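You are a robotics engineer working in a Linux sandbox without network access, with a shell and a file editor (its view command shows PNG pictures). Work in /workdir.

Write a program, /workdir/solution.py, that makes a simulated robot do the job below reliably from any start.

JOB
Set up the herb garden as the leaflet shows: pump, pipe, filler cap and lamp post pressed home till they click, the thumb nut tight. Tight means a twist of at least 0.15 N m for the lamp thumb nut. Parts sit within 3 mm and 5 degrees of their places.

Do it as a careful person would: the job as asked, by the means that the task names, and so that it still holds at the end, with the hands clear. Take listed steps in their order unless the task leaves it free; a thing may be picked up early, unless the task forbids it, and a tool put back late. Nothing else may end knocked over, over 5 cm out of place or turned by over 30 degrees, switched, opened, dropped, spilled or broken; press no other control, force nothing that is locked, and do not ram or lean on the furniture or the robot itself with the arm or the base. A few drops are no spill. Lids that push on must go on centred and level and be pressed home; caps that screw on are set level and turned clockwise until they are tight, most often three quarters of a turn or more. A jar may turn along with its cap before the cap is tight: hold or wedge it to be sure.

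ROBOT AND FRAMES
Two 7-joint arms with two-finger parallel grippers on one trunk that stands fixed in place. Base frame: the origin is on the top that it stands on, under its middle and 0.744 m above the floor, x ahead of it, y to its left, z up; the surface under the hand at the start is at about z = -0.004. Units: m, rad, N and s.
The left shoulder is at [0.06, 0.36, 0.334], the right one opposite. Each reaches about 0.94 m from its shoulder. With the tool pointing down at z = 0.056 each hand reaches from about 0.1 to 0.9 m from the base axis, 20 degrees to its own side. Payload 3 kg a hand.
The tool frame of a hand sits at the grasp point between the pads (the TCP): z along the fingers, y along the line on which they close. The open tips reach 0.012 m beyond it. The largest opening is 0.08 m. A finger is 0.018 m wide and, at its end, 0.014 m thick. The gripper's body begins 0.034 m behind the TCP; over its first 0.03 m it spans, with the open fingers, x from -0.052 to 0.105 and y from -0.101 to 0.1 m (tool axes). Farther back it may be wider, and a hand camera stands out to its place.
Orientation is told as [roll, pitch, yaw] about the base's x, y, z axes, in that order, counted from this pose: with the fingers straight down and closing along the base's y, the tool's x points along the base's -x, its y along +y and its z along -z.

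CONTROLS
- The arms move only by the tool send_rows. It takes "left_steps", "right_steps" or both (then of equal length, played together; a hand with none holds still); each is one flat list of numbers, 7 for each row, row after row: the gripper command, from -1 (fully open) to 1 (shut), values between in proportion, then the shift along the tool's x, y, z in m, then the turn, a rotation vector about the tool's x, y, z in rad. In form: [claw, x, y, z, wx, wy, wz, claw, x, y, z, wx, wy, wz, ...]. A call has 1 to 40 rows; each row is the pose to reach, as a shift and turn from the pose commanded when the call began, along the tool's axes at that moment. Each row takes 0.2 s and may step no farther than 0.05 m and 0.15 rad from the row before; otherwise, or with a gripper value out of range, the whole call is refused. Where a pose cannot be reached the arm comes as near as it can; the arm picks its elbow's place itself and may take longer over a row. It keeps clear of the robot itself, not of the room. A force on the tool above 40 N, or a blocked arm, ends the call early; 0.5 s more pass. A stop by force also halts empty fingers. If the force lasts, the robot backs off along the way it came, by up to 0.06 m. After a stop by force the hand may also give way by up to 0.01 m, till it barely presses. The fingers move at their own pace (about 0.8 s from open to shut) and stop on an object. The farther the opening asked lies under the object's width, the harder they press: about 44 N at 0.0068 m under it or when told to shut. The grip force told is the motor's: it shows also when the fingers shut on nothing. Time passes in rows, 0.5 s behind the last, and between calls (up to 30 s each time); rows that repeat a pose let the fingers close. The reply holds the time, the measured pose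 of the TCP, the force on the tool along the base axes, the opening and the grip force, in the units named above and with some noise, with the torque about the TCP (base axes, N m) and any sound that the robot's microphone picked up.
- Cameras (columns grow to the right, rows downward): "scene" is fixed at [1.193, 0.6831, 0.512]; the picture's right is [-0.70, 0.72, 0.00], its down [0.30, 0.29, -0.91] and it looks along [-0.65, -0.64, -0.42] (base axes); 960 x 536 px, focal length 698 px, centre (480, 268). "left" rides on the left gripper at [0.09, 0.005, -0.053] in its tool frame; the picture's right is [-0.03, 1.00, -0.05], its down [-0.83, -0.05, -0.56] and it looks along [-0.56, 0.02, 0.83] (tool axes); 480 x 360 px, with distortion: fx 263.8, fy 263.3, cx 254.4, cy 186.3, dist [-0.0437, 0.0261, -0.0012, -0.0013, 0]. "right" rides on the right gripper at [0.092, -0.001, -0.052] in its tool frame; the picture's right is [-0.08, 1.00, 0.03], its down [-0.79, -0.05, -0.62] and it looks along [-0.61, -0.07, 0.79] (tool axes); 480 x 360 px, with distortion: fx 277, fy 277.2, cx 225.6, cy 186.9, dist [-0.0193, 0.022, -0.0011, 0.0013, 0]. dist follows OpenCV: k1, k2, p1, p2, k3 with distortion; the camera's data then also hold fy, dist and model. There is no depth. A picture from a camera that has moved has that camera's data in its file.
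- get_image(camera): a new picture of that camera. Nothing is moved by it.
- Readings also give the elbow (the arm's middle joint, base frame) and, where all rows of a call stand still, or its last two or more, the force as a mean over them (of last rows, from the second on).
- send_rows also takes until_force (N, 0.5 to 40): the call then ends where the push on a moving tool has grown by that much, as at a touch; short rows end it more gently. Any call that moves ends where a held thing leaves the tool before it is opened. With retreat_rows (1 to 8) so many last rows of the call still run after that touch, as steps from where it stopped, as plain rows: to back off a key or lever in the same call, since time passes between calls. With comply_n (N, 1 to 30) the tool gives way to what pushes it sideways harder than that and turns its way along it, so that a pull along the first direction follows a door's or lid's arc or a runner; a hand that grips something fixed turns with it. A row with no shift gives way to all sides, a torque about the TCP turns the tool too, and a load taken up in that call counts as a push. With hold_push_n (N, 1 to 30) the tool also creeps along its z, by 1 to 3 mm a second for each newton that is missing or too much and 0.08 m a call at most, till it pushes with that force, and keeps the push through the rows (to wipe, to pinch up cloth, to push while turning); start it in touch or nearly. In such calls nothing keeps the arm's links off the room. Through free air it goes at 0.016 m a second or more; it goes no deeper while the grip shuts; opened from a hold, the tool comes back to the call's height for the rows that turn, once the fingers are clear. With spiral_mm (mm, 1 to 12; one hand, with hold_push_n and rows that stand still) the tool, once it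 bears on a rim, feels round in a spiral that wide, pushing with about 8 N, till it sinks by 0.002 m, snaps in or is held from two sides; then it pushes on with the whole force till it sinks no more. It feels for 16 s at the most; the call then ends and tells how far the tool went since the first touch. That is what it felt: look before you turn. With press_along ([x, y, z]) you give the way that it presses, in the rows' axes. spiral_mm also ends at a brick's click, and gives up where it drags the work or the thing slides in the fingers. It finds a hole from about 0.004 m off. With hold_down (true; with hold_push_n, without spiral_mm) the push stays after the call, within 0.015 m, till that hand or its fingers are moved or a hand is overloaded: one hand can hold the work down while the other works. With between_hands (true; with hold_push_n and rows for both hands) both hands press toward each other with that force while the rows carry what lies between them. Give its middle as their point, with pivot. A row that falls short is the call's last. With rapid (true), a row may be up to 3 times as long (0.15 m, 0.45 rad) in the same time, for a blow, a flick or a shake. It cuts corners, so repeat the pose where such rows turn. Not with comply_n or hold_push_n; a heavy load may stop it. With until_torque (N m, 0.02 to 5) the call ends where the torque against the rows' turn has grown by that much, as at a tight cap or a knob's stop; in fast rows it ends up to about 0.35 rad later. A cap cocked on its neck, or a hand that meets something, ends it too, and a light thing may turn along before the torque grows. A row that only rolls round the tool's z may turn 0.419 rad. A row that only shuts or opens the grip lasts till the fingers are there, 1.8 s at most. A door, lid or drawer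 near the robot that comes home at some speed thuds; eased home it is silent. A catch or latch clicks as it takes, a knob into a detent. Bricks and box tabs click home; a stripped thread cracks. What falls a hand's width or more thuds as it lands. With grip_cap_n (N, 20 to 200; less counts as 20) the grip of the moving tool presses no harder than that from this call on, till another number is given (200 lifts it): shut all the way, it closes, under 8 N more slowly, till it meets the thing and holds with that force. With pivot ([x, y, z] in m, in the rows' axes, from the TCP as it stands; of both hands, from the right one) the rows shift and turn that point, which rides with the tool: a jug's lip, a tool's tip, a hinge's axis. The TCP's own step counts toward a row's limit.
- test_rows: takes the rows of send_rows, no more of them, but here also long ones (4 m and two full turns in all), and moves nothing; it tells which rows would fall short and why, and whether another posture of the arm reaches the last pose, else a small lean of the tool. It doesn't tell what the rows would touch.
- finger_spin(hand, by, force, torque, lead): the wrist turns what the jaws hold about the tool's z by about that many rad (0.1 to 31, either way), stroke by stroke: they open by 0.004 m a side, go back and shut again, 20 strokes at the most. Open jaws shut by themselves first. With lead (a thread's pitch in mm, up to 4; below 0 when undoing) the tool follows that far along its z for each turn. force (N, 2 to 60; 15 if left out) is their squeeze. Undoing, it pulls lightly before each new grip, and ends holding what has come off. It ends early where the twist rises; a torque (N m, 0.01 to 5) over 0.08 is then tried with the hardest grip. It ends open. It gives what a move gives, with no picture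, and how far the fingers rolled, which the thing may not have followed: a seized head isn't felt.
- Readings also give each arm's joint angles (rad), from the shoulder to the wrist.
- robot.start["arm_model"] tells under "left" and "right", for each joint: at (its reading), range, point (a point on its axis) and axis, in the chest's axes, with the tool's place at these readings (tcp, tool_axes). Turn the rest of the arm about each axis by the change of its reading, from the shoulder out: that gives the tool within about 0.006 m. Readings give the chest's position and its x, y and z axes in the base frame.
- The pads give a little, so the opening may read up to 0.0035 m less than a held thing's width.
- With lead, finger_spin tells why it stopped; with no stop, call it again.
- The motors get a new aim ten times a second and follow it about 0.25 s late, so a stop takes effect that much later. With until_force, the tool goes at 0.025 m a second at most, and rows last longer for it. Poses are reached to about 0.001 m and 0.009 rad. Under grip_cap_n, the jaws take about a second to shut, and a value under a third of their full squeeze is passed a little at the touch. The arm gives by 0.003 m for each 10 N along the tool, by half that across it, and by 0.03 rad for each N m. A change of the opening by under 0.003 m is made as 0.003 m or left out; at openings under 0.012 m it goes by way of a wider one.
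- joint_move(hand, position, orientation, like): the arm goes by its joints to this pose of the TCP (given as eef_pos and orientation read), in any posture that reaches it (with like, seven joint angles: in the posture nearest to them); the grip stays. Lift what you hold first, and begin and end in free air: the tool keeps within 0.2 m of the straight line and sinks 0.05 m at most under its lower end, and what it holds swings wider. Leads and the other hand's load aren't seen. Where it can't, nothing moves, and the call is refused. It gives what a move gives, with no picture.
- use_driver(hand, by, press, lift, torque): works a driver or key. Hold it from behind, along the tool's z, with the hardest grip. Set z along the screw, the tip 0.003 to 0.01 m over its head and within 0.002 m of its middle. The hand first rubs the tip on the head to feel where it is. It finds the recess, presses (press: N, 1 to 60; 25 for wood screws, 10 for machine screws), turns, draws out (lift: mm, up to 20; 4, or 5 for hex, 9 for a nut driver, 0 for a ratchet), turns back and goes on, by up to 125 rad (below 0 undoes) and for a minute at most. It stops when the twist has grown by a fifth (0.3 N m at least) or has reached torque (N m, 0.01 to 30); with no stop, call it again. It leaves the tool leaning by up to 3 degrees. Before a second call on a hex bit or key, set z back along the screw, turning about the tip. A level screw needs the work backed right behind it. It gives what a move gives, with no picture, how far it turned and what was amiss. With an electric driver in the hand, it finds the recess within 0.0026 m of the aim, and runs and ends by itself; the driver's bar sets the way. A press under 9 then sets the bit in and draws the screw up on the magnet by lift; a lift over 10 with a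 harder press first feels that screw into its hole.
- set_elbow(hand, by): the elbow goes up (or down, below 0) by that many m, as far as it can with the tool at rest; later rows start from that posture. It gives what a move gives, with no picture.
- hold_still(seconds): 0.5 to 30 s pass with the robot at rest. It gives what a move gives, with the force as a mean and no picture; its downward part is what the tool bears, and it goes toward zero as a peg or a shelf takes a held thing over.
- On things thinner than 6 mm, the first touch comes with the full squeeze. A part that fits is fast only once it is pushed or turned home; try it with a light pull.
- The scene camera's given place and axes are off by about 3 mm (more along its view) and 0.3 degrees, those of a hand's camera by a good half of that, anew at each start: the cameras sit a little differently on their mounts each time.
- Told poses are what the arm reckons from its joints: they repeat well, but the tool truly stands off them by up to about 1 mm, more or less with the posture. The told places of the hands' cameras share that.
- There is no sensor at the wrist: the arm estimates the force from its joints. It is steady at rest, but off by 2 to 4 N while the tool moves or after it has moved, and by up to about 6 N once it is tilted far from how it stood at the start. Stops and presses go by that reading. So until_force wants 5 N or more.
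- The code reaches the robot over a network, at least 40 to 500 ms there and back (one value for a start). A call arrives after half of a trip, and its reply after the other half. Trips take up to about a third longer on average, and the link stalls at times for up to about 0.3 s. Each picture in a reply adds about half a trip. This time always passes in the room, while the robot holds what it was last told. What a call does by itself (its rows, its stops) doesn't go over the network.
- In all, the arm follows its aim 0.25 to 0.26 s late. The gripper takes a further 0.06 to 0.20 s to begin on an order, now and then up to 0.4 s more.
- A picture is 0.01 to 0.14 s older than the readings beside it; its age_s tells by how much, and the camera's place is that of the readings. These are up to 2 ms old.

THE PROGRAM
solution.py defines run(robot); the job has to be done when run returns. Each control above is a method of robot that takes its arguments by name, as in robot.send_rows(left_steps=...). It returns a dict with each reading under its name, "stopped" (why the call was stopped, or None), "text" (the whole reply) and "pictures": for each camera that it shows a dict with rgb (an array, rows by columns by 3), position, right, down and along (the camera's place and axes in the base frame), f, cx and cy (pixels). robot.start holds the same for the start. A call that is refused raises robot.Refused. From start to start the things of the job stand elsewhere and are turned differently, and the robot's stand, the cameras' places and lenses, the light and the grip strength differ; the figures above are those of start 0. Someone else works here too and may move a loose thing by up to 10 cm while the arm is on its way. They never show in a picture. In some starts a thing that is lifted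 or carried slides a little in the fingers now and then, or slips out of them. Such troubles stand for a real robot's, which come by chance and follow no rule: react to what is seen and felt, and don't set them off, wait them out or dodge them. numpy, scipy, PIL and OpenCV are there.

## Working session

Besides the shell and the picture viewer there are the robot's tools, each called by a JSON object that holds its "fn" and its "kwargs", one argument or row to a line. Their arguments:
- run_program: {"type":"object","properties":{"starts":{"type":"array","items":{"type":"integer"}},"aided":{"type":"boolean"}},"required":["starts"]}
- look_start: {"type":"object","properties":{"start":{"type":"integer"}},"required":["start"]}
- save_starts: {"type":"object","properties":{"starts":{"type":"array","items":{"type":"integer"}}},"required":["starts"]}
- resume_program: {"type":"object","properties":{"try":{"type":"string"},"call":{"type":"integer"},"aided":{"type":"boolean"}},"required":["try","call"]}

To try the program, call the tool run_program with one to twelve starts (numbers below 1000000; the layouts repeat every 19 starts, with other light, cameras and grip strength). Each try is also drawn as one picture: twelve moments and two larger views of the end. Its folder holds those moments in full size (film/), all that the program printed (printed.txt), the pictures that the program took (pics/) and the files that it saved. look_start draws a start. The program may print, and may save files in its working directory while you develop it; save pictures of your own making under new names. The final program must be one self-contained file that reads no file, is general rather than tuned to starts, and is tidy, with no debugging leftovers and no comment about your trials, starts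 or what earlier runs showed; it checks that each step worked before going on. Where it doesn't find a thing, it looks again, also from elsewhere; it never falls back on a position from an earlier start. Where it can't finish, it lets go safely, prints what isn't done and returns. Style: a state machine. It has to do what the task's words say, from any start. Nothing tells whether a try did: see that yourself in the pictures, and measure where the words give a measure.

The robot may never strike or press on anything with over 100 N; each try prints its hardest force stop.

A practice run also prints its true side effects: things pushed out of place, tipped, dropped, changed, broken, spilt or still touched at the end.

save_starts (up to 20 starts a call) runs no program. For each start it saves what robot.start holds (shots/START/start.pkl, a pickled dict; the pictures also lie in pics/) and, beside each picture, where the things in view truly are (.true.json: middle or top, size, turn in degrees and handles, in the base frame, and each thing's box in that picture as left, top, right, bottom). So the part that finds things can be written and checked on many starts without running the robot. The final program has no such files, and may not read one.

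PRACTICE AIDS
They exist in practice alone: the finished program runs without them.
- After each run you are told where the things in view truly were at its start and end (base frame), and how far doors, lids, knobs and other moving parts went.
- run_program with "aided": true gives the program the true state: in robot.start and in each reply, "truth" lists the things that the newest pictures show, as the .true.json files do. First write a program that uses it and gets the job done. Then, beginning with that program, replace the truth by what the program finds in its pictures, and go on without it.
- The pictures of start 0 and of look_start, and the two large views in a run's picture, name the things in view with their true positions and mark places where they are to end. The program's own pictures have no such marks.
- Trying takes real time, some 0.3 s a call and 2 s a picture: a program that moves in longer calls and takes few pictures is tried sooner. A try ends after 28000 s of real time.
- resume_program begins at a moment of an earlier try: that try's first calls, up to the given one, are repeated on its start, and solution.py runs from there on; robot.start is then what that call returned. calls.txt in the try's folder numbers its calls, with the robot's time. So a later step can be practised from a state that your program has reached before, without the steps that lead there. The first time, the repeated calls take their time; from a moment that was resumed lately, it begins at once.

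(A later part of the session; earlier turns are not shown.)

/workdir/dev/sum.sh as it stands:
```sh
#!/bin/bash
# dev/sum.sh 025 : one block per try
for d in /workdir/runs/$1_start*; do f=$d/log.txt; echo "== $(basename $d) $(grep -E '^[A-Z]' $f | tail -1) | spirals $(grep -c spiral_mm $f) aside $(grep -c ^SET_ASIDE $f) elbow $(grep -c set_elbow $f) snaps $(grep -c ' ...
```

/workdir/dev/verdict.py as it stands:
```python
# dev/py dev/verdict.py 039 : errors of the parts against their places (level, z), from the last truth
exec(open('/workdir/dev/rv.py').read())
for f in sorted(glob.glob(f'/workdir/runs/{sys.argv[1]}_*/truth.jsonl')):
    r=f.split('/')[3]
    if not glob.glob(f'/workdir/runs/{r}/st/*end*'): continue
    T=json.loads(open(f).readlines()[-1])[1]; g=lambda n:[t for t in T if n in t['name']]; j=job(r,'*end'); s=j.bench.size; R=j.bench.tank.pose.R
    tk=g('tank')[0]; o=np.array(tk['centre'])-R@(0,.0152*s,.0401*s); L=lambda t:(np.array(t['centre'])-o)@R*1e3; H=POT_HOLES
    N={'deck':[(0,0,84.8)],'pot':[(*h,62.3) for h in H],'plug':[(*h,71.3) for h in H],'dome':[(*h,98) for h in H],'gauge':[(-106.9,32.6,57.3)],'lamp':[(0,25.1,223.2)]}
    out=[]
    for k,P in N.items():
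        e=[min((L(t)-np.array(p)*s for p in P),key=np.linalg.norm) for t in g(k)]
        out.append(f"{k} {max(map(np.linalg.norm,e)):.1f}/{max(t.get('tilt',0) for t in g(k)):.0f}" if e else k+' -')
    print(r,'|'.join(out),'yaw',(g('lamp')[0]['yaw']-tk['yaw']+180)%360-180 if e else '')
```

```bash
cd /workdir && ls && dev/sum.sh 043 | head -150
```

```text
dev
pics
runs
shots
solution.py
src
start0
tmp
== 043_start101 FINISH - call 752 t1537 wall2964 | spirals 0 aside 1 elbow 0 snaps 4
    CARRY dome 359 !! DROP dome at (577,-100,198)
    CARRY dome 359   360 t632 R n5  p(577.1,-100.4,213.8) F(-0,1,-1) w59.6 g0 >> heard: thud
    CARRY dome 359 !! TROUBLE the dome has slipped out
    SURVEY dome 365     size 0.935 table -9.6 missing {'dome': 1} (0.3,-0.6,-0.3)(-0.01,0.03,0.02) (1.8,0.2,-0.4)(-0.33,0.09,0.07)
    CARRY dome 415 !! DROP dome at (589,-21,214)
    CARRY dome 415   416 t747 L n6  p(575.1,-16.0,213.2) F(1,-0,0) w58.5 g0.1 >> heard: thud
    CARRY dome 415 !! TROUBLE the dome has slipped out
    SURVEY dome 421     size 0.935 table -9.6 missing {'dome': 1} (0.3,-0.6,-0.3)(-0.01,0.03,0.02) (1.8,0.2,-0.4)(-0.33,0.09,0.07)
== 043_start103 FINISH - call 604 t1213 wall2590 | spirals 0 aside 1 elbow 4 snaps 4
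    CARRY cap 421 !! DROP cap at (698,164,150)
    CARRY cap 421 !! TROUBLE the cap has slipped out
    SURVEY cap 427     size 0.974 table -7.3 missing {'cap': 1} (-0.4,3.1,0.4)(-0.45,0.12,0.06) (3.1,1.0,-1.4)(-0.33,0.10,0.06)
== 043_start104 FINISH - call 680 t1482 wall2825 | spirals 0 aside 0 elbow 0 snaps 4
    CARRY dome 300 !! DROP dome at (487,-263,226)
    CARRY dome 300   301 t584 R n8  p(500.5,-223.8,226.0) F(0,1,-2) w61.7 g0.1 >> heard: thud
    CARRY dome 300 !! TROUBLE the dome has slipped out
    SURVEY dome 306     size 0.974 table -1.4 missing {'dome': 1} (-1.4,-0.5,-0.0)(-0.07,-0.12,-0.08) (0.5,0.9,0.8)(0.03,-0.09,-0.06)
    CARRY cap 446 !! DROP cap at (672,359,196)
    CARRY cap 446   447 t868 L n8  p(653.0,310.7,196.3) F(0,1,2) w48.4 g0.1 >> heard: thud
    CARRY cap 446 !! TROUBLE the cap has slipped out
    SURVEY cap 452     size 0.974 table -1.4 missing {'cap': 1} (-1.4,-0.5,-0.0)(-0.07,-0.12,-0.08) (0.5,0.9,0.8)(0.03,-0.09,-0.06)
== 043_start106 FINISH gauge call 931 t1559 wall2734 | spirals 0 aside 0 elbow 3 snaps 3
    GRASP cap 390 !! DROP cap at (627,410,68)
    GRASP cap 390 !! TROUBLE the cap has slipped out
    SURVEY cap 399     size 0.970 table -0.2 missing {'cap': 1} (-0.3,0.3,0.8)(-0.15,0.19,0.13) (1.1,-0.6,2.2)(-0.01,0.01,0.01)
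    GRASP gauge 468 !! DROP gauge at (738,-156,127)
    GRASP gauge 468 !! TROUBLE the gauge has slipped out
    SURVEY gauge 477     size 0.970 table -0.2 missing {'gauge': 1} (-0.3,0.3,0.8)(-0.15,0.19,0.13) (1.1,-0.6,2.2)(-0.01,0.01,0.01)
    GRASP gauge 524 !! DROP gauge at (738,-156,127)
    GRASP gauge 524 !! TROUBLE the gauge has slipped out
== 043_start107 FINISH cap call 872 t1502 wall2474 | spirals 0 aside 1 elbow 7 snaps 2
    GRASP cap 410 !! DROP cap at (663,225,71)
    GRASP cap 410 !! TROUBLE the cap has slipped out
    SURVEY cap 419     size 1.018 table -7.0 missing {'cap': 1} (-5.5,0.9,2.4)(-0.20,0.13,0.11) (0.9,-0.6,-2.3)(-0.23,-0.07,-0.04)
    CARRY cap 470 !! DROP cap at (656,209,195)
    CARRY cap 470   471 t812 L n7  p(638.9,177.3,195.1) F(1,-1,3) w50.0 g0 >> heard: thud
    CARRY cap 470 !! TROUBLE the cap has slipped out
    SURVEY cap 476     size 1.018 table -7.0 missing {'cap': 1} (-5.5,0.9,2.4)(-0.20,0.13,0.11) (0.9,-0.6,-2.3)(-0.23,-0.07,-0.04)
    CARRY cap 525 !! DROP cap at (662,205,196)
== 043_start108 FINISH gauge call 903 t1541 wall2409 | spirals 0 aside 2 elbow 4 snaps 3
    CARRY gauge 467 !! DROP gauge at (766,-118,246)
    CARRY gauge 467   468 t774 R n7  p(746.2,-87.2,246.0) F(-0,2,0) w38.7 g0.1 >> heard: thud
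    CARRY gauge 467 !! TROUBLE the gauge has slipped out
    RECOVER gauge 468   469 t775 Ljoint_move n0  p(442.5,580.9,308.8) F(-1,-1,1) w39.0 g0 >> heard: thud
    SURVEY gauge 473     size 0.972 table -0.2 missing {'gauge': 1} (-2.0,-1.2,2.2)(0.03,-0.17,-0.12) (-0.7,-1.9,0.5)(-0.19,-0.01,-0.01)
    SEEK gauge 495     missing {'gauge': 1} fallen
    CHOOSE gauge 512 !! TROUBLE no gauge is to be seen
    SURVEY gauge 517     size 0.972 table -0.2 missing {'gauge': 1} (-2.0,-1.2,2.2)(0.03,-0.17,-0.12) (-0.7,-1.9,0.5)(-0.19,-0.01,-0.01)
== 043_start110 CHOOSE dome call 749 t1435 wall2306 | spirals 0 aside 1 elbow 2 snaps 2
    GRASP plug 218 !! DROP plug at (625,283,114)
    GRASP plug 218 !! TROUBLE the plug has slipped out
    SURVEY plug 227     size 1.049 table -2.5 missing {'plug': 1} (-0.1,1.6,-1.1)(0.03,0.04,0.03) (-1.8,1.1,1.6)(-0.10,-0.07,-0.05)
    CARRY dome 343 !! DROP dome at (452,-274,234)
    CARRY dome 343   344 t702 R n6  p(459.7,-263.4,234.5) F(-1,-0,2) w64.0 g0 >> heard: thud
    CARRY dome 343 !! TROUBLE the dome has slipped out
    SURVEY dome 349     size 1.049 table -2.5 missing {'dome': 1} (-0.1,1.6,-1.1)(0.03,0.04,0.03) (-1.8,1.1,1.6)(-0.10,-0.07,-0.05)
    HAND_OVER dome 449 !! DROP dome at (545,-199,323)
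== 043_start111 FINISH - call 1211 t2156 wall4097 | spirals 0 aside 4 elbow 8 snaps 4
    GRASP post 547 !! DROP post at (683,228,61)
    GRASP post 547 !! TROUBLE the post has slipped out
    SURVEY post 557     size 0.958 table -8.4 missing {'post': 1} (-0.2,-1.4,1.5)(-0.15,-0.01,-0.00) (-3.4,-2.6,2.0)(-0.04,0.15,0.09)
    HAND_OVER post 607 !! DROP post at (686,192,169)
    HAND_OVER post 607 !! TROUBLE the post has slipped out
    SURVEY post 613     size 0.958 table -8.4 missing {'post': 1} (-0.2,-1.4,1.5)(-0.15,-0.01,-0.00) (-3.4,-2.6,2.0)(-0.04,0.15,0.09)
    GRASP lamp 694 !! DROP lamp at (563,222,61)
    GRASP lamp 694 !! TROUBLE the lamp has slipped out
```

```bash
cd /workdir && dev/py dev/verdict.py 043 | head -100; wc -l src/*; cat dev/build.sh
```

```text
043_start101 deck 1.2/0|pot 2.1/0|plug 2.1/0|dome 2.0/0|gauge 0.8/0|lamp 0.8/0 yaw -1.0
043_start103 deck 1.1/0|pot 2.1/0|plug 2.2/0|dome 2.5/0|gauge 1.8/0|lamp 1.4/0 yaw -1.0
043_start104 deck 0.9/0|pot 1.5/0|plug 1.5/0|dome 2.0/0|gauge 1.5/0|lamp 0.9/0 yaw -1.0
043_start106 deck 1.3/0|pot 2.3/0|plug 2.2/0|dome 2.4/0|gauge 784.8/86|lamp 428.8/0 yaw -81.0
043_start107 deck 0.8/0|pot 1.3/0|plug 1.3/0|dome 2.1/0|gauge 163.6/0|lamp 436.0/0 yaw 85.0
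043_start108 deck 0.7/0|pot 1.0/0|plug 1.2/0|dome 1.4/0|gauge 849.6/86|lamp 398.6/0 yaw -89.0
043_start110 deck 1.0/0|pot 1.5/0|plug 1.5/0|dome 99.1/90|gauge 189.2/0|lamp 438.1/0 yaw -145.0
043_start111 deck 1.4/0|pot 3.3/0|plug 3.2/0|dome 2.6/0|gauge 2.0/0|lamp 0.8/0 yaw -1.0
   279 src/a_geometry.py
   248 src/b_shapes.py
   288 src/c_vision.py
   219 src/d_bench.py
   308 src/e_arm.py
   127 src/f_grips.py
   649 src/g_job.py
  2118 total
#!/bin/bash
# usage: dev/build.sh '{"stop":"pot","halt":1,"resume":"..."}'  |  dev/build.sh final
cd /workdir
if [ "$1" = final ]; then cat src/*.py > solution.py; else echo "${1:-{\}}" > dev/cfg.json; cat src/*.py dev/hooks.py > solution.py; fi
python3 -c "import solution" && wc -l solution.py; rm -rf __pycache__
```

```bash
cd /workdir && cat src/a_geometry.py src/b_shapes.py
```

```text
"""Sets up the herb garden with two arms, in the order of its leaflet.

The parts are found by fitting 3-D edge models to the pictures of the hand
cameras. A state machine then takes each part through: find, pick, stand it
upright (by passing it to the other hand), fit, check.
"""
import collections
import enum
import functools
import itertools
import math

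import cv2
import numpy as np
from scipy import fft
from scipy.spatial import cKDTree
from scipy.spatial.transform import Rotation

MM = 0.001
EX, EY, EZ = np.eye(3)
FINGERS_DOWN = np.diag([-1.0, 1.0, -1.0])
SIDES = ("left", "right")


class Trouble(Exception):
    """A step did not go as meant."""


# --------------------------------------------------------------------------
# Geometry
# --------------------------------------------------------------------------

def norm(v):
    return float(np.linalg.norm(v))


def unit(v):
    return v / np.maximum(np.linalg.norm(v, axis=-1, keepdims=True), 1e-12)


def wrap(angle, period=2 * math.pi):
    return (angle + period / 2) % period - period / 2


def rot(vector):
    return cv2.Rodrigues(np.array(vector, float))[0]


def rotvec(matrix):
    return Rotation.from_matrix(matrix).as_rotvec()


def between(a, b):
    """The shortest rotation that takes direction a to direction b."""
    axis = np.cross(a, b)
    return rot(unit(axis) * math.atan2(norm(axis), np.dot(a, b)))


def downward(yaw, pitch=0.0):
    """Tool axes with the fingers down; pitch swings the camera toward the vertical."""
    return rot(EZ * yaw) @ rot(EY * pitch) @ FINGERS_DOWN


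def ramp(x, zero, one):
    return np.clip((x - zero) / (one - zero), 0.0, 1.0)


class Pose:
    """A rigid placement: position p and axes R."""

    def __init__(self, p=(0, 0, 0), R=np.eye(3)):
        self.p, self.R = np.array(p, float), np.array(R, float)

    def __matmul__(self, other):
        R = self.R @ other.R
        return Pose(self.R @ other.p + self.p, 1.5 * R - 0.5 * R @ R.T @ R)  # keeps the axes square

    def inv(self):
        return Pose(-self.R.T @ self.p, self.R.T)

    def out(self, points):
        return np.asarray(points) @ self.R.T + self.p

    def into(self, points):
        return (np.asarray(points) - self.p) @ self.R

    def shifted(self, by):
        return Pose(self.p + by, self.R)

    def back(self, distance):
        """Drawn back along its own z axis."""
        return self.shifted(-distance * self.R[:, 2])

    def turned(self, R, about):
        return Pose(R @ (self.p - about) + about, R @ self.R)

    def towards(self, other, share):
        return Pose(self.p + share * (other.p - self.p),
                    self.R @ rot(share * rotvec(self.R.T @ other.R)))

    def angle_to(self, other):
        return math.acos(np.clip((np.trace(self.R.T @ other.R) - 1) / 2, -1, 1))

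    @property
    def yaw(self):
        return math.atan2(-self.R[0, 1], self.R[1, 1])

    @property
    def tilt(self):
        return math.acos(np.clip(self.R[2, 2], -1, 1))


class Shape:
    """The model of a part, in mm at nominal size: edges, convex solids and colour spots."""

    def __init__(self):
        self.points = np.zeros((0, 3))
        self.tangents = np.zeros((0, 3))
        self.skin = np.zeros((0, 3))
        self.cones, self.blocks, self.solids, self.spots = [], [], [], []
        self.telling = None  # the corners of a box round the edges that tell which way it lies
        self.underside = None  # the edges from this one on show only from below
        self.hollow = False  # it hides nothing from below

    def _edge(self, points, tangents):
        self.points = np.vstack([self.points, points])
        self.tangents = np.vstack([self.tangents, tangents])

    def line(self, a, b):
        a, b = np.array(a, float), np.array(b, float)
        n = int(np.clip(norm(b - a) / 2.0, 2, 40))
        share = (np.arange(n) + 1.0) / (n + 1)
        self._edge(a + share[:, None] * (b - a), np.tile(unit(b - a), (n, 1)))

    def rect(self, x, y, hx, hy, z):
        corners = [(x + i * hx, y + j * hy, z) for i, j in ((-1, -1), (1, -1), (1, 1), (-1, 1))]
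        for a, b in zip(corners, corners[1:] + corners[:1]):
            self.line(a, b)

    def ring(self, r, z, x=0.0, y=0.0):
        spokes = circle(int(np.clip(3 * r, 14, 44)))
        self._edge(r * spokes + (x, y, z), np.cross(EZ, spokes))

    def box(self, x, y, hx, hy, z0, z1, edges="top foot sides", rounding=0.0):
        inset = 0.3 * rounding
        ex, ey = hx - inset, hy - inset
        if "top" in edges:
            self.rect(x, y, ex, ey, z1 - inset)
        if "foot" in edges:
            self.rect(x, y, ex, ey, z0 + inset)
        if "sides" in edges:
            for i, j in itertools.product((-1, 1), repeat=2):
                self.line((x + i * ex, y + j * ey, z0), (x + i * ex, y + j * ey, z1))
        low, high = np.array([x - hx, y - hy, z0]), np.array([x + hx, y + hy, z1])
        if "outline" in edges:
            self.blocks.append(((low + high) / 2, (high - low) / 2 - rounding, rounding))
        self.solids.append((np.vstack([np.eye(3), -np.eye(3)]), np.r_[high, -low] - inset))
        spacing = max(3.5, norm(high - low) / 60)
        axes = [np.linspace(a, b, int((b - a) / spacing) + 2) for a, b in zip(low, high)]
        grid = np.stack(np.meshgrid(*axes), -1).reshape(-1, 3)
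        self.skin = np.vstack([self.skin, grid[((grid == low) | (grid == high)).any(1)]])

    def cone(self, r0, z0, r1, z1, edges="top foot sides"):
        if "top" in edges:
            self.ring(r1, z1)
        if "foot" in edges:
            self.ring(r0, z0)
        if "sides" in edges:
            self.cones.append((r0, z0, r1, z1))
        slope = (r1 - r0) / (z1 - z0)
        normals = circle(16) / math.cos(math.pi / 16) - slope * EZ
        self.solids.append((np.vstack([normals, EZ, -EZ]),
                            np.r_[np.full(16, r0 - slope * z0), z1, -z0]))
        rings = [(r0 + slope * (z - z0), z) for z in np.linspace(z0, z1, int((z1 - z0) / 4) + 2)]
        rings.append((r1 / 2, z1))
        self.skin = np.vstack([self.skin] + [r * circle(int(2 * r) + 4) + z * EZ for r, z in rings])

    def paint(self, colour, points):
        self.spots.append((colour, np.array(points, float)))

    def bounds(self):
        return np.array([self.skin.min(0), self.skin.max(0)])

    def middle(self):
        return self.bounds.mean(0)

    def outline(self, eye):
        """Edge points and their tangents, with the round sides as seen from the eye."""
        last = self.underside if eye[2] > 0 else None
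        points, tangents = [self.points[:last]], [self.tangents[:last]]
        reach, bearing = math.hypot(eye[0], eye[1]), math.atan2(eye[1], eye[0])
        for r0, z0, r1, z1 in self.cones:
            at_eye = r0 + (r1 - r0) * (eye[2] - z0) / (z1 - z0)
            if abs(at_eye) >= reach:
                continue
            n = int(np.clip((z1 - z0) / 2.0, 2, 16))
            share = (np.arange(n)[:, None] + 0.5) / n
            for sign in (-1, 1):
                angle = bearing + sign * math.acos(at_eye / reach)
                spoke = np.array([math.cos(angle), math.sin(angle), 0.0])
                a, b = r0 * spoke + z0 * EZ, r1 * spoke + z1 * EZ
                points.append(a + share * (b - a))
                tangents.append(np.tile(unit(b - a), (n, 1)))
        for (centre, half, rounding), axis in itertools.product(self.blocks, range(3)):
            along = np.eye(3)[axis]
            for signs in itertools.product((-1, 1), repeat=2):
                corner = np.insert(signs, axis, 0)
                outward = unit(np.cross(along, centre + corner * half - eye))
                outward *= np.sign(outward @ corner)
                if (outward * corner).min() >= 0:
                    run = np.linspace(-1, 1, 18)[:, None] * half * along
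                    points.append(centre + corner * half + rounding * outward + run)
                    tangents.append(np.tile(along, (18, 1)))
        return np.vstack(points), np.vstack(tangents)

    def hides(self, eye, points, grow):
        """Which points lie behind the solids, each grown by so many mm."""
        hidden = np.zeros(len(points), bool)
        rays = points - eye
        for normals, offsets in [] if self.hollow and eye[2] < 0 else self.solids:
            gap = offsets + grow - normals @ eye
            rate = rays @ normals.T
            rate[rate == 0] = 1e-9
            hit = gap / rate
            enter = np.where(rate < 0, hit, 0.0).max(1)
            leave = np.where(rate > 0, hit, 1.0).min(1)
            hidden |= np.maximum(enter, 0.0) < np.minimum(leave, 1.0)
        return hidden


def circle(n):
    angles = np.arange(n) * 2 * math.pi / n
    return np.c_[np.cos(angles), np.sin(angles), np.zeros(n)]


def patch(xs, ys, zs):
    return list(itertools.product(xs, ys, zs))


class Thing:
    """A shape at a pose; size is its scale against the nominal model."""

    def __init__(self, kind, pose, size, shape=None, fallen=False):
        self.kind, self.pose, self.size, self.fallen = kind, pose, size, fallen
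        self.shape = shape or SHAPES[kind]
        self.score, self.fitted, self.doubted = 0.0, False, False

    def at(self, pose):
        return Thing(self.kind, pose, self.size, self.shape, self.fallen)

    def out(self, points):
        return self.pose.out(np.asarray(points, float) * (MM * self.size))

    def into(self, points):
        return self.pose.into(points) / (MM * self.size)

    def skin(self):
        return self.out(self.shape.skin)

    @property
    def middle(self):
        return self.out(self.shape.middle)

    @property
    def foot(self):
        return self.skin()[:, 2].min()

    def hides(self, eye, points, grow):
        eye, points = self.into(eye), self.into(points)
        low, high = self.shape.bounds
        to_middle = (low + high) / 2 - eye
        passing = to_middle @ to_middle - (unit(points - eye) @ to_middle).max() ** 2
        if passing > (norm(high - low) / 2 + grow) ** 2:
            return np.zeros(len(points), bool)
        return self.shape.hides(eye, points, grow)


# --------------------------------------------------------------------------
# The kit and the hand (mm at nominal size; z is up when a part is fitted)
# --------------------------------------------------------------------------

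# Hue (centre, spread) in degrees, then the ranges of saturation and value.
COLOURS = {
    "green": ((118, 42), (0.20, 1), (0.15, 9)),
    "blue": ((212, 28), (0.30, 1), (0.25, 9)),
    "yellow": ((56, 14), (0.16, 1), (0.75, 9)),
    "red": ((357, 16), (0.30, 1), (0.48, 9)),
    "brown": ((18, 30), (0.20, 1), (0.08, 0.70)),
    "wood": ((30, 16), (0.30, 1), (0.55, 9)),
    "black": ((0, 180), (0, 1), (0, 0.36)),
    "dark": ((0, 180), (0, 0.35), (0, 0.52)),
    "white": ((0, 180), (0, 0.20), (0.62, 9)),
}

POT_HOLES = [(k * 63.1, -22.3) for k in (-1.5, -0.5, 0.5, 1.5)]
GAUGE_HOLE, PIPE_HOLE, CAP_HOLE = (-106.9, 32.6), (-56.0, 31.6), (96.7, 31.5)
SOCKET = (0.0, 79.4)
RIM, LEDGE, FLOOR, DECK_THICK = 80.2, 70.6, 7.6, 5.3
PUMP_TOP, SHOULDER, TENON_TOP, STUD_TOP, COLLAR = 40.6, 166.5, 186.6, 199.0, 21.4
THREAD_PITCH = 1.25

# Palm, camera and wrist in the tool frame, by their low and high corners.
HAND_BOXES = [((-33, -104, -300), (33, 104, -34)), ((-56, -30, -300), (128, 30, -30)),
              ((-70, -70, -300), (70, 70, -110))]


def tank_shape():
    s = Shape()
    s.rect(0, 0, 140.4, 64.2, RIM)
    s.box(0, 0, 140.4, 64.2, 0, FLOOR, "")
    s.line((-18.4, 94.6, RIM), (18.4, 94.6, RIM))
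    for sign in (-1, 1):
        s.box(sign * 137.4, 0, 3, 64.2, 0, RIM, "")
        s.box(0, sign * 61.2, 140.4, 3, 0, RIM, "")
        s.box(sign * 16, SOCKET[1], 2.4, 15.2, 12, RIM, "")
        s.line((sign * 18.4, 64.2, RIM), (sign * 18.4, 94.6, RIM))
        s.paint("white", patch((-120, -60, 0, 60, 120), [sign * 62], [RIM]))
    s.box(0, 92.2, 18.4, 2.4, 12, RIM, "")
    s.rect(*SOCKET, 11.5, 8.5, RIM - 2.5)
    s.paint("white", patch((-16, 16), (72, 82, 92), [RIM]))
    return s


def bay_shape():
    s = Shape()
    s.box(0, 0, 26, 22.7, 1.5, 7.4, "outline")
    return s


def opening_shape(*outlines):
    """The mouth of a hole: each outline is a radius or two half sides."""
    s = Shape()
    for outline in outlines:
        if np.isscalar(outline):
            s.ring(outline, 0)
        else:
            s.rect(0, 0, *outline)
    s.skin = np.array([-10 * EZ])
    return s


def deck_shape():
    s = Shape()
    s.box(0, 0, 133.4, 57.0, 0, DECK_THICK, "top")
    s.box(0, 17.3, 18.3, 4.1, DECK_THICK, 28.5, "", 2)
    holes = [(19.7, hole) for hole in POT_HOLES] + [(9.2, GAUGE_HOLE), (8.4, PIPE_HOLE), (13.3, CAP_HOLE)]
    for face in (DECK_THICK, 0):
        s.underside = len(s.points)
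        for radius, hole in holes:
            s.ring(radius, face, *hole)
    s.rect(0, 0, 133.4, 57.0, 0)
    s.paint("green", patch((-126, -80, -30, 30, 65, 126), (-50, 5, 50), (0, DECK_THICK)))
    return s


def lamp_shape():
    s = Shape()
    s.box(0, 0, 17.3, 16.3, 0, COLLAR)
    s.rect(0, 0, 7.4, 6.4, COLLAR)
    s.box(0, -47, 12.2, 31, 0, 17.3, "")
    for x in (-12.1, 12.1):
        s.line((x, -18, 17.3), (x, -77, 17.3))
    s.box(0, -101.4, 106.9, 23.6, 0, 17.2, "top", 3)
    s.ring(5.8, 17.2, 0, -101.9)
    s.underside = len(s.points)
    s.rect(0, -101.4, 106, 22.7, 0.9)
    s.rect(0, -47, 12.2, 31, 0)
    for x, y in itertools.product(88.1 - 13.93 * np.arange(14), (-110.5, -96)):
        s.rect(x, y, 2.6, 3.4, 0)
    s.telling = (-98, -120, -1), (98, -83, 18)
    s.paint("white", patch((-95, -60, -25, 25, 60, 95), (-115, -88), [17.2]))
    s.paint("white", patch((-95, -60, -25, 25, 60, 95), (-103, -86), [0]))
    s.paint("white", patch((-6, 6), (-25, -45, -65), (0, 17.3)))
    return s


def post_shape():
    s = Shape()
    s.box(0, 0, 11.2, 8.15, 0, SHOULDER)
    s.box(0, 0, 7.15, 6.1, SHOULDER, TENON_TOP - 0.5, "top sides")
    s.cone(2.5, TENON_TOP, 2.5, STUD_TOP, "sides")
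    heights = (6, 40, 80, 120, 160)
    s.paint("white", patch((-4, 4), (-8.15, 8.15), heights) + patch((-11.2, 11.2), [0], heights)
            + patch([0], (-6.1, 6.1), (172, 180)))
    s.telling = (-12, -12, SHOULDER - 1), (12, 12, STUD_TOP)
    return s


def pump_shape():
    s = Shape()
    s.box(0, 0, 22.1, 18.1, 0.8, PUMP_TOP - 0.8, "outline", 2.6)
    s.cone(4.3, PUMP_TOP, 4.3, 50.0, "top sides")
    s.paint("dark", patch((-15, 15), (-11, 11), (0, PUMP_TOP))
            + patch((-15, 15), (-18.4, 18.4), (8, 32)) + patch((-22.4, 22.4), (-11, 11), (8, 32)))
    s.telling = (-6, -6, PUMP_TOP), (6, 6, 51)
    s.middle = EZ * PUMP_TOP / 2
    return s


def leaflet_shape():
    """The leaflet leans back toward +y from its lower edge, over a foot plate."""
    s = Shape()
    half, depth, height, foot = 210.0, 152.0, 265.0, 195.0
    corners = [(-half, 0, 1), (half, 0, 1), (half, depth, height), (-half, depth, height)]
    for a, b in zip(corners, corners[1:] + corners[:1]):
        s.line(a, b)
    across, shares = np.linspace(-half, half, 43), np.linspace(0, 1, 32)
    s.skin = np.array([(x, depth * k, height * k) for x in across for k in shares]
                      + patch((-half, half), foot * shares, [5.0]))
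    s.solids.append((np.array([EX, -EX, EY, -EZ, unit(np.array([0, -height, depth]))]),
                     np.array([half, half, depth, 0, 0])))
    s.paint("white", [(x, depth * 0.03, height * 0.03) for x in across[1:-1:2]])
    return s


def round_shape(cones, paints, rings=(), below=()):
    """A turned part, with rings and colour spots by radius and height.

    Of the rings that show only from below, the first tells that the part is upside down.
    """
    s = Shape()
    for cone in cones:
        s.cone(*cone)
    for ring in rings:
        s.ring(*ring)
    s.underside = len(s.points)
    for r, z in below:
        s.ring(r, z)
        s.telling = s.telling or ((-r - 1, -r - 1, z - 0.5), (r + 1, r + 1, z + 0.5))
    for colour, places in paints:
        s.paint(colour, np.vstack([r * circle(8) + z * EZ for r, z in places]))
    return s


def fingers_shape(opening):
    """Both fingers in the tool frame, with the edges that the hand's camera sees."""
    s = Shape()
    half = opening / MM / 2
    lines = [((8.75, 9.05, 9.85), (8.75, 9.3, -5.15)), ((8.75, 8.7, -5.3), (-8.75, 8.25, -5.25)),
             ((-8.75, 8.25, -5.25), (-8.75, 0.15, -4.75)), ((8.75, 9.05, 9.85), (8.75, -1.25, 9.55)),
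             ((8.75, 14.3, 9.1), (8.75, 14.6, -5.3)), ((8.75, 15.85, -5.45), (9.5, 21.75, -15.5))]
    for sign in (-1, 1):
        for ends in lines:
            s.line(*[(x, sign * (half + y), z) for x, y, z in ends])
        s.box(0, sign * (half + 7.2), 9, 7.4, -5.5, 11, "")
        s.box(0, sign * (half + 14), 10, 6.5, -14, -5.5, "")
        s.box(0, sign * (half + 19), 10.5, 7.5, -36, -14, "")
        s.box(0, sign * (half + 8), 10.5, 8, -36, -27, "")
        s.paint("white", patch([8.75], [sign * (half + 11.8)], (-2, 0, 2, 4, 6)))
    return s


def hand_shape():
    s = Shape()
    for (x0, y0, z0), (x1, y1, z1) in HAND_BOXES:
        s.box((x0 + x1) / 2, (y0 + y1) / 2, (x1 - x0) / 2, (y1 - y0) / 2, z0, z1, "")
    return s


SHAPES = {
    "tank": tank_shape(),
    "hand": hand_shape(),
    "leaflet": leaflet_shape(),
    "deck": deck_shape(),
    "bay": bay_shape(),
    "socket": opening_shape((18.4, 15.2, 0), (11.5, 8.5, -2.5)),
    "pot hole": opening_shape(19.7),
    "cap hole": opening_shape(13.3),
    "gauge hole": opening_shape(9.2),
    "lamp": lamp_shape(),
    "post": post_shape(),
    "pump": pump_shape(),
    "pipe": round_shape(
        [(9.6, 0, 9.6, 14.2), (9.6, 14.2, 5.8, 18, ""), (5.8, 18, 5.8, 44.6, "sides"),
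         (5.8, 44.6, 4.2, 46.8, "top")],
        [("blue", [(9.6, 7), (5.8, 26), (5.8, 38), (2, 46.8)])]),
    "pot": round_shape(
        [(15.3, 0, 18.5, 39.8, "foot sides"), (24.9, 39.8, 24.9, 41.3, "top foot"),
         (18.7, 41.3, 18.7, 49.5, "top")],
        [("black", [(17, 20), (22, 41.3), (12, 49.5), (12, 0)])], [(16.3, 49.7)]),
    "plug": round_shape(
        [(11.5, 0, 13.0, 59.6)], [("brown", [(11.9, 15), (12.7, 45), (8.5, 59.6), (7, 0)])], [(3.6, 59.6)]),
    "dome": round_shape(
        [(23.4, 0, 23.5, 31.8, "top sides"), (23.5, 31.8, 19, 36.8, "")],
        [("white", [(8, 36.8), (16, 36.8), (16, 33)])], below=[(13.6, 33), (23.6, 0), (21.2, 0)]),
    "cap": round_shape(
        [(11.5, 0, 13, 3, "foot"), (13, 3, 13, 9, "sides"), (17.1, 9, 17.1, 20.4)],
        [("yellow", [(5, 20.4), (12, 20.4), (8, 0)])], below=[(11.5, 0)]),
    "gauge": round_shape(
        [(8.6, 0, 8.6, 56, "foot sides"), (12, 56.3, 12.2, 72.4), (12.2, 72.4, 10.2, 74.3, "")],
        [("red", [(6, 74.3), (12.2, 65)])]),
    "nut": round_shape(
        [(10, 0, 10, 2.7, ""), (13.8, 2.7, 13.8, 15.4)], [("green", [(4, 15.4), (10, 15.4), (7, 0)])],
        below=[(3.6, 0), (11, 0)]),
    "stand": round_shape([(17.3, 0, 17.3, 30.4)], [("wood", [(13.3, 30.4)])], [(9.3, 30.4)]),
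}
SHAPES["dome"].hollow = True

# The places in the tank and the deck that take other parts.
OPENINGS = {
    "tank": [("bay", (*PIPE_HOLE, FLOOR)), ("socket", (*SOCKET, RIM))],
    "deck": [("cap hole", (*CAP_HOLE, DECK_THICK)), ("gauge hole", (*GAUGE_HOLE, DECK_THICK))]
    + [("pot hole", (*hole, DECK_THICK)) for hole in POT_HOLES],
}

# How far a part can turn about its z before it looks the same (0: it is round).
SYMMETRY = {"tank": 2 * math.pi, "deck": 2 * math.pi, "lamp": 2 * math.pi, "leaflet": 2 * math.pi,
            "post": math.pi, "pump": math.pi}

UPRIGHT = np.eye(3)
ON_BACK = rot(EX * math.pi / 2)
ON_EDGE = ON_BACK @ rot(EZ * math.pi / 2)
OVERTURNED = rot(EY * math.pi)
RESTS = {"post": [ON_BACK, ON_EDGE], "pump": [UPRIGHT, ON_BACK, ON_EDGE],
         "pipe": [UPRIGHT, rot(EX * 1.69)]}
FALLS = {"pot": [rot(EX * 1.34), OVERTURNED], "plug": [rot(EX * 1.55), OVERTURNED], "gauge": [rot(EX * 1.51)],
         "deck": [rot(EX * 0.3) @ OVERTURNED], "lamp": [OVERTURNED],
         **dict.fromkeys(("dome", "cap", "nut"), [ON_BACK, OVERTURNED])}


def rests(kind, fallen):
    """The ways in which a part may lie."""
    return RESTS.get(kind, [UPRIGHT]) + FALLS.get(kind, []) * fallen
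```

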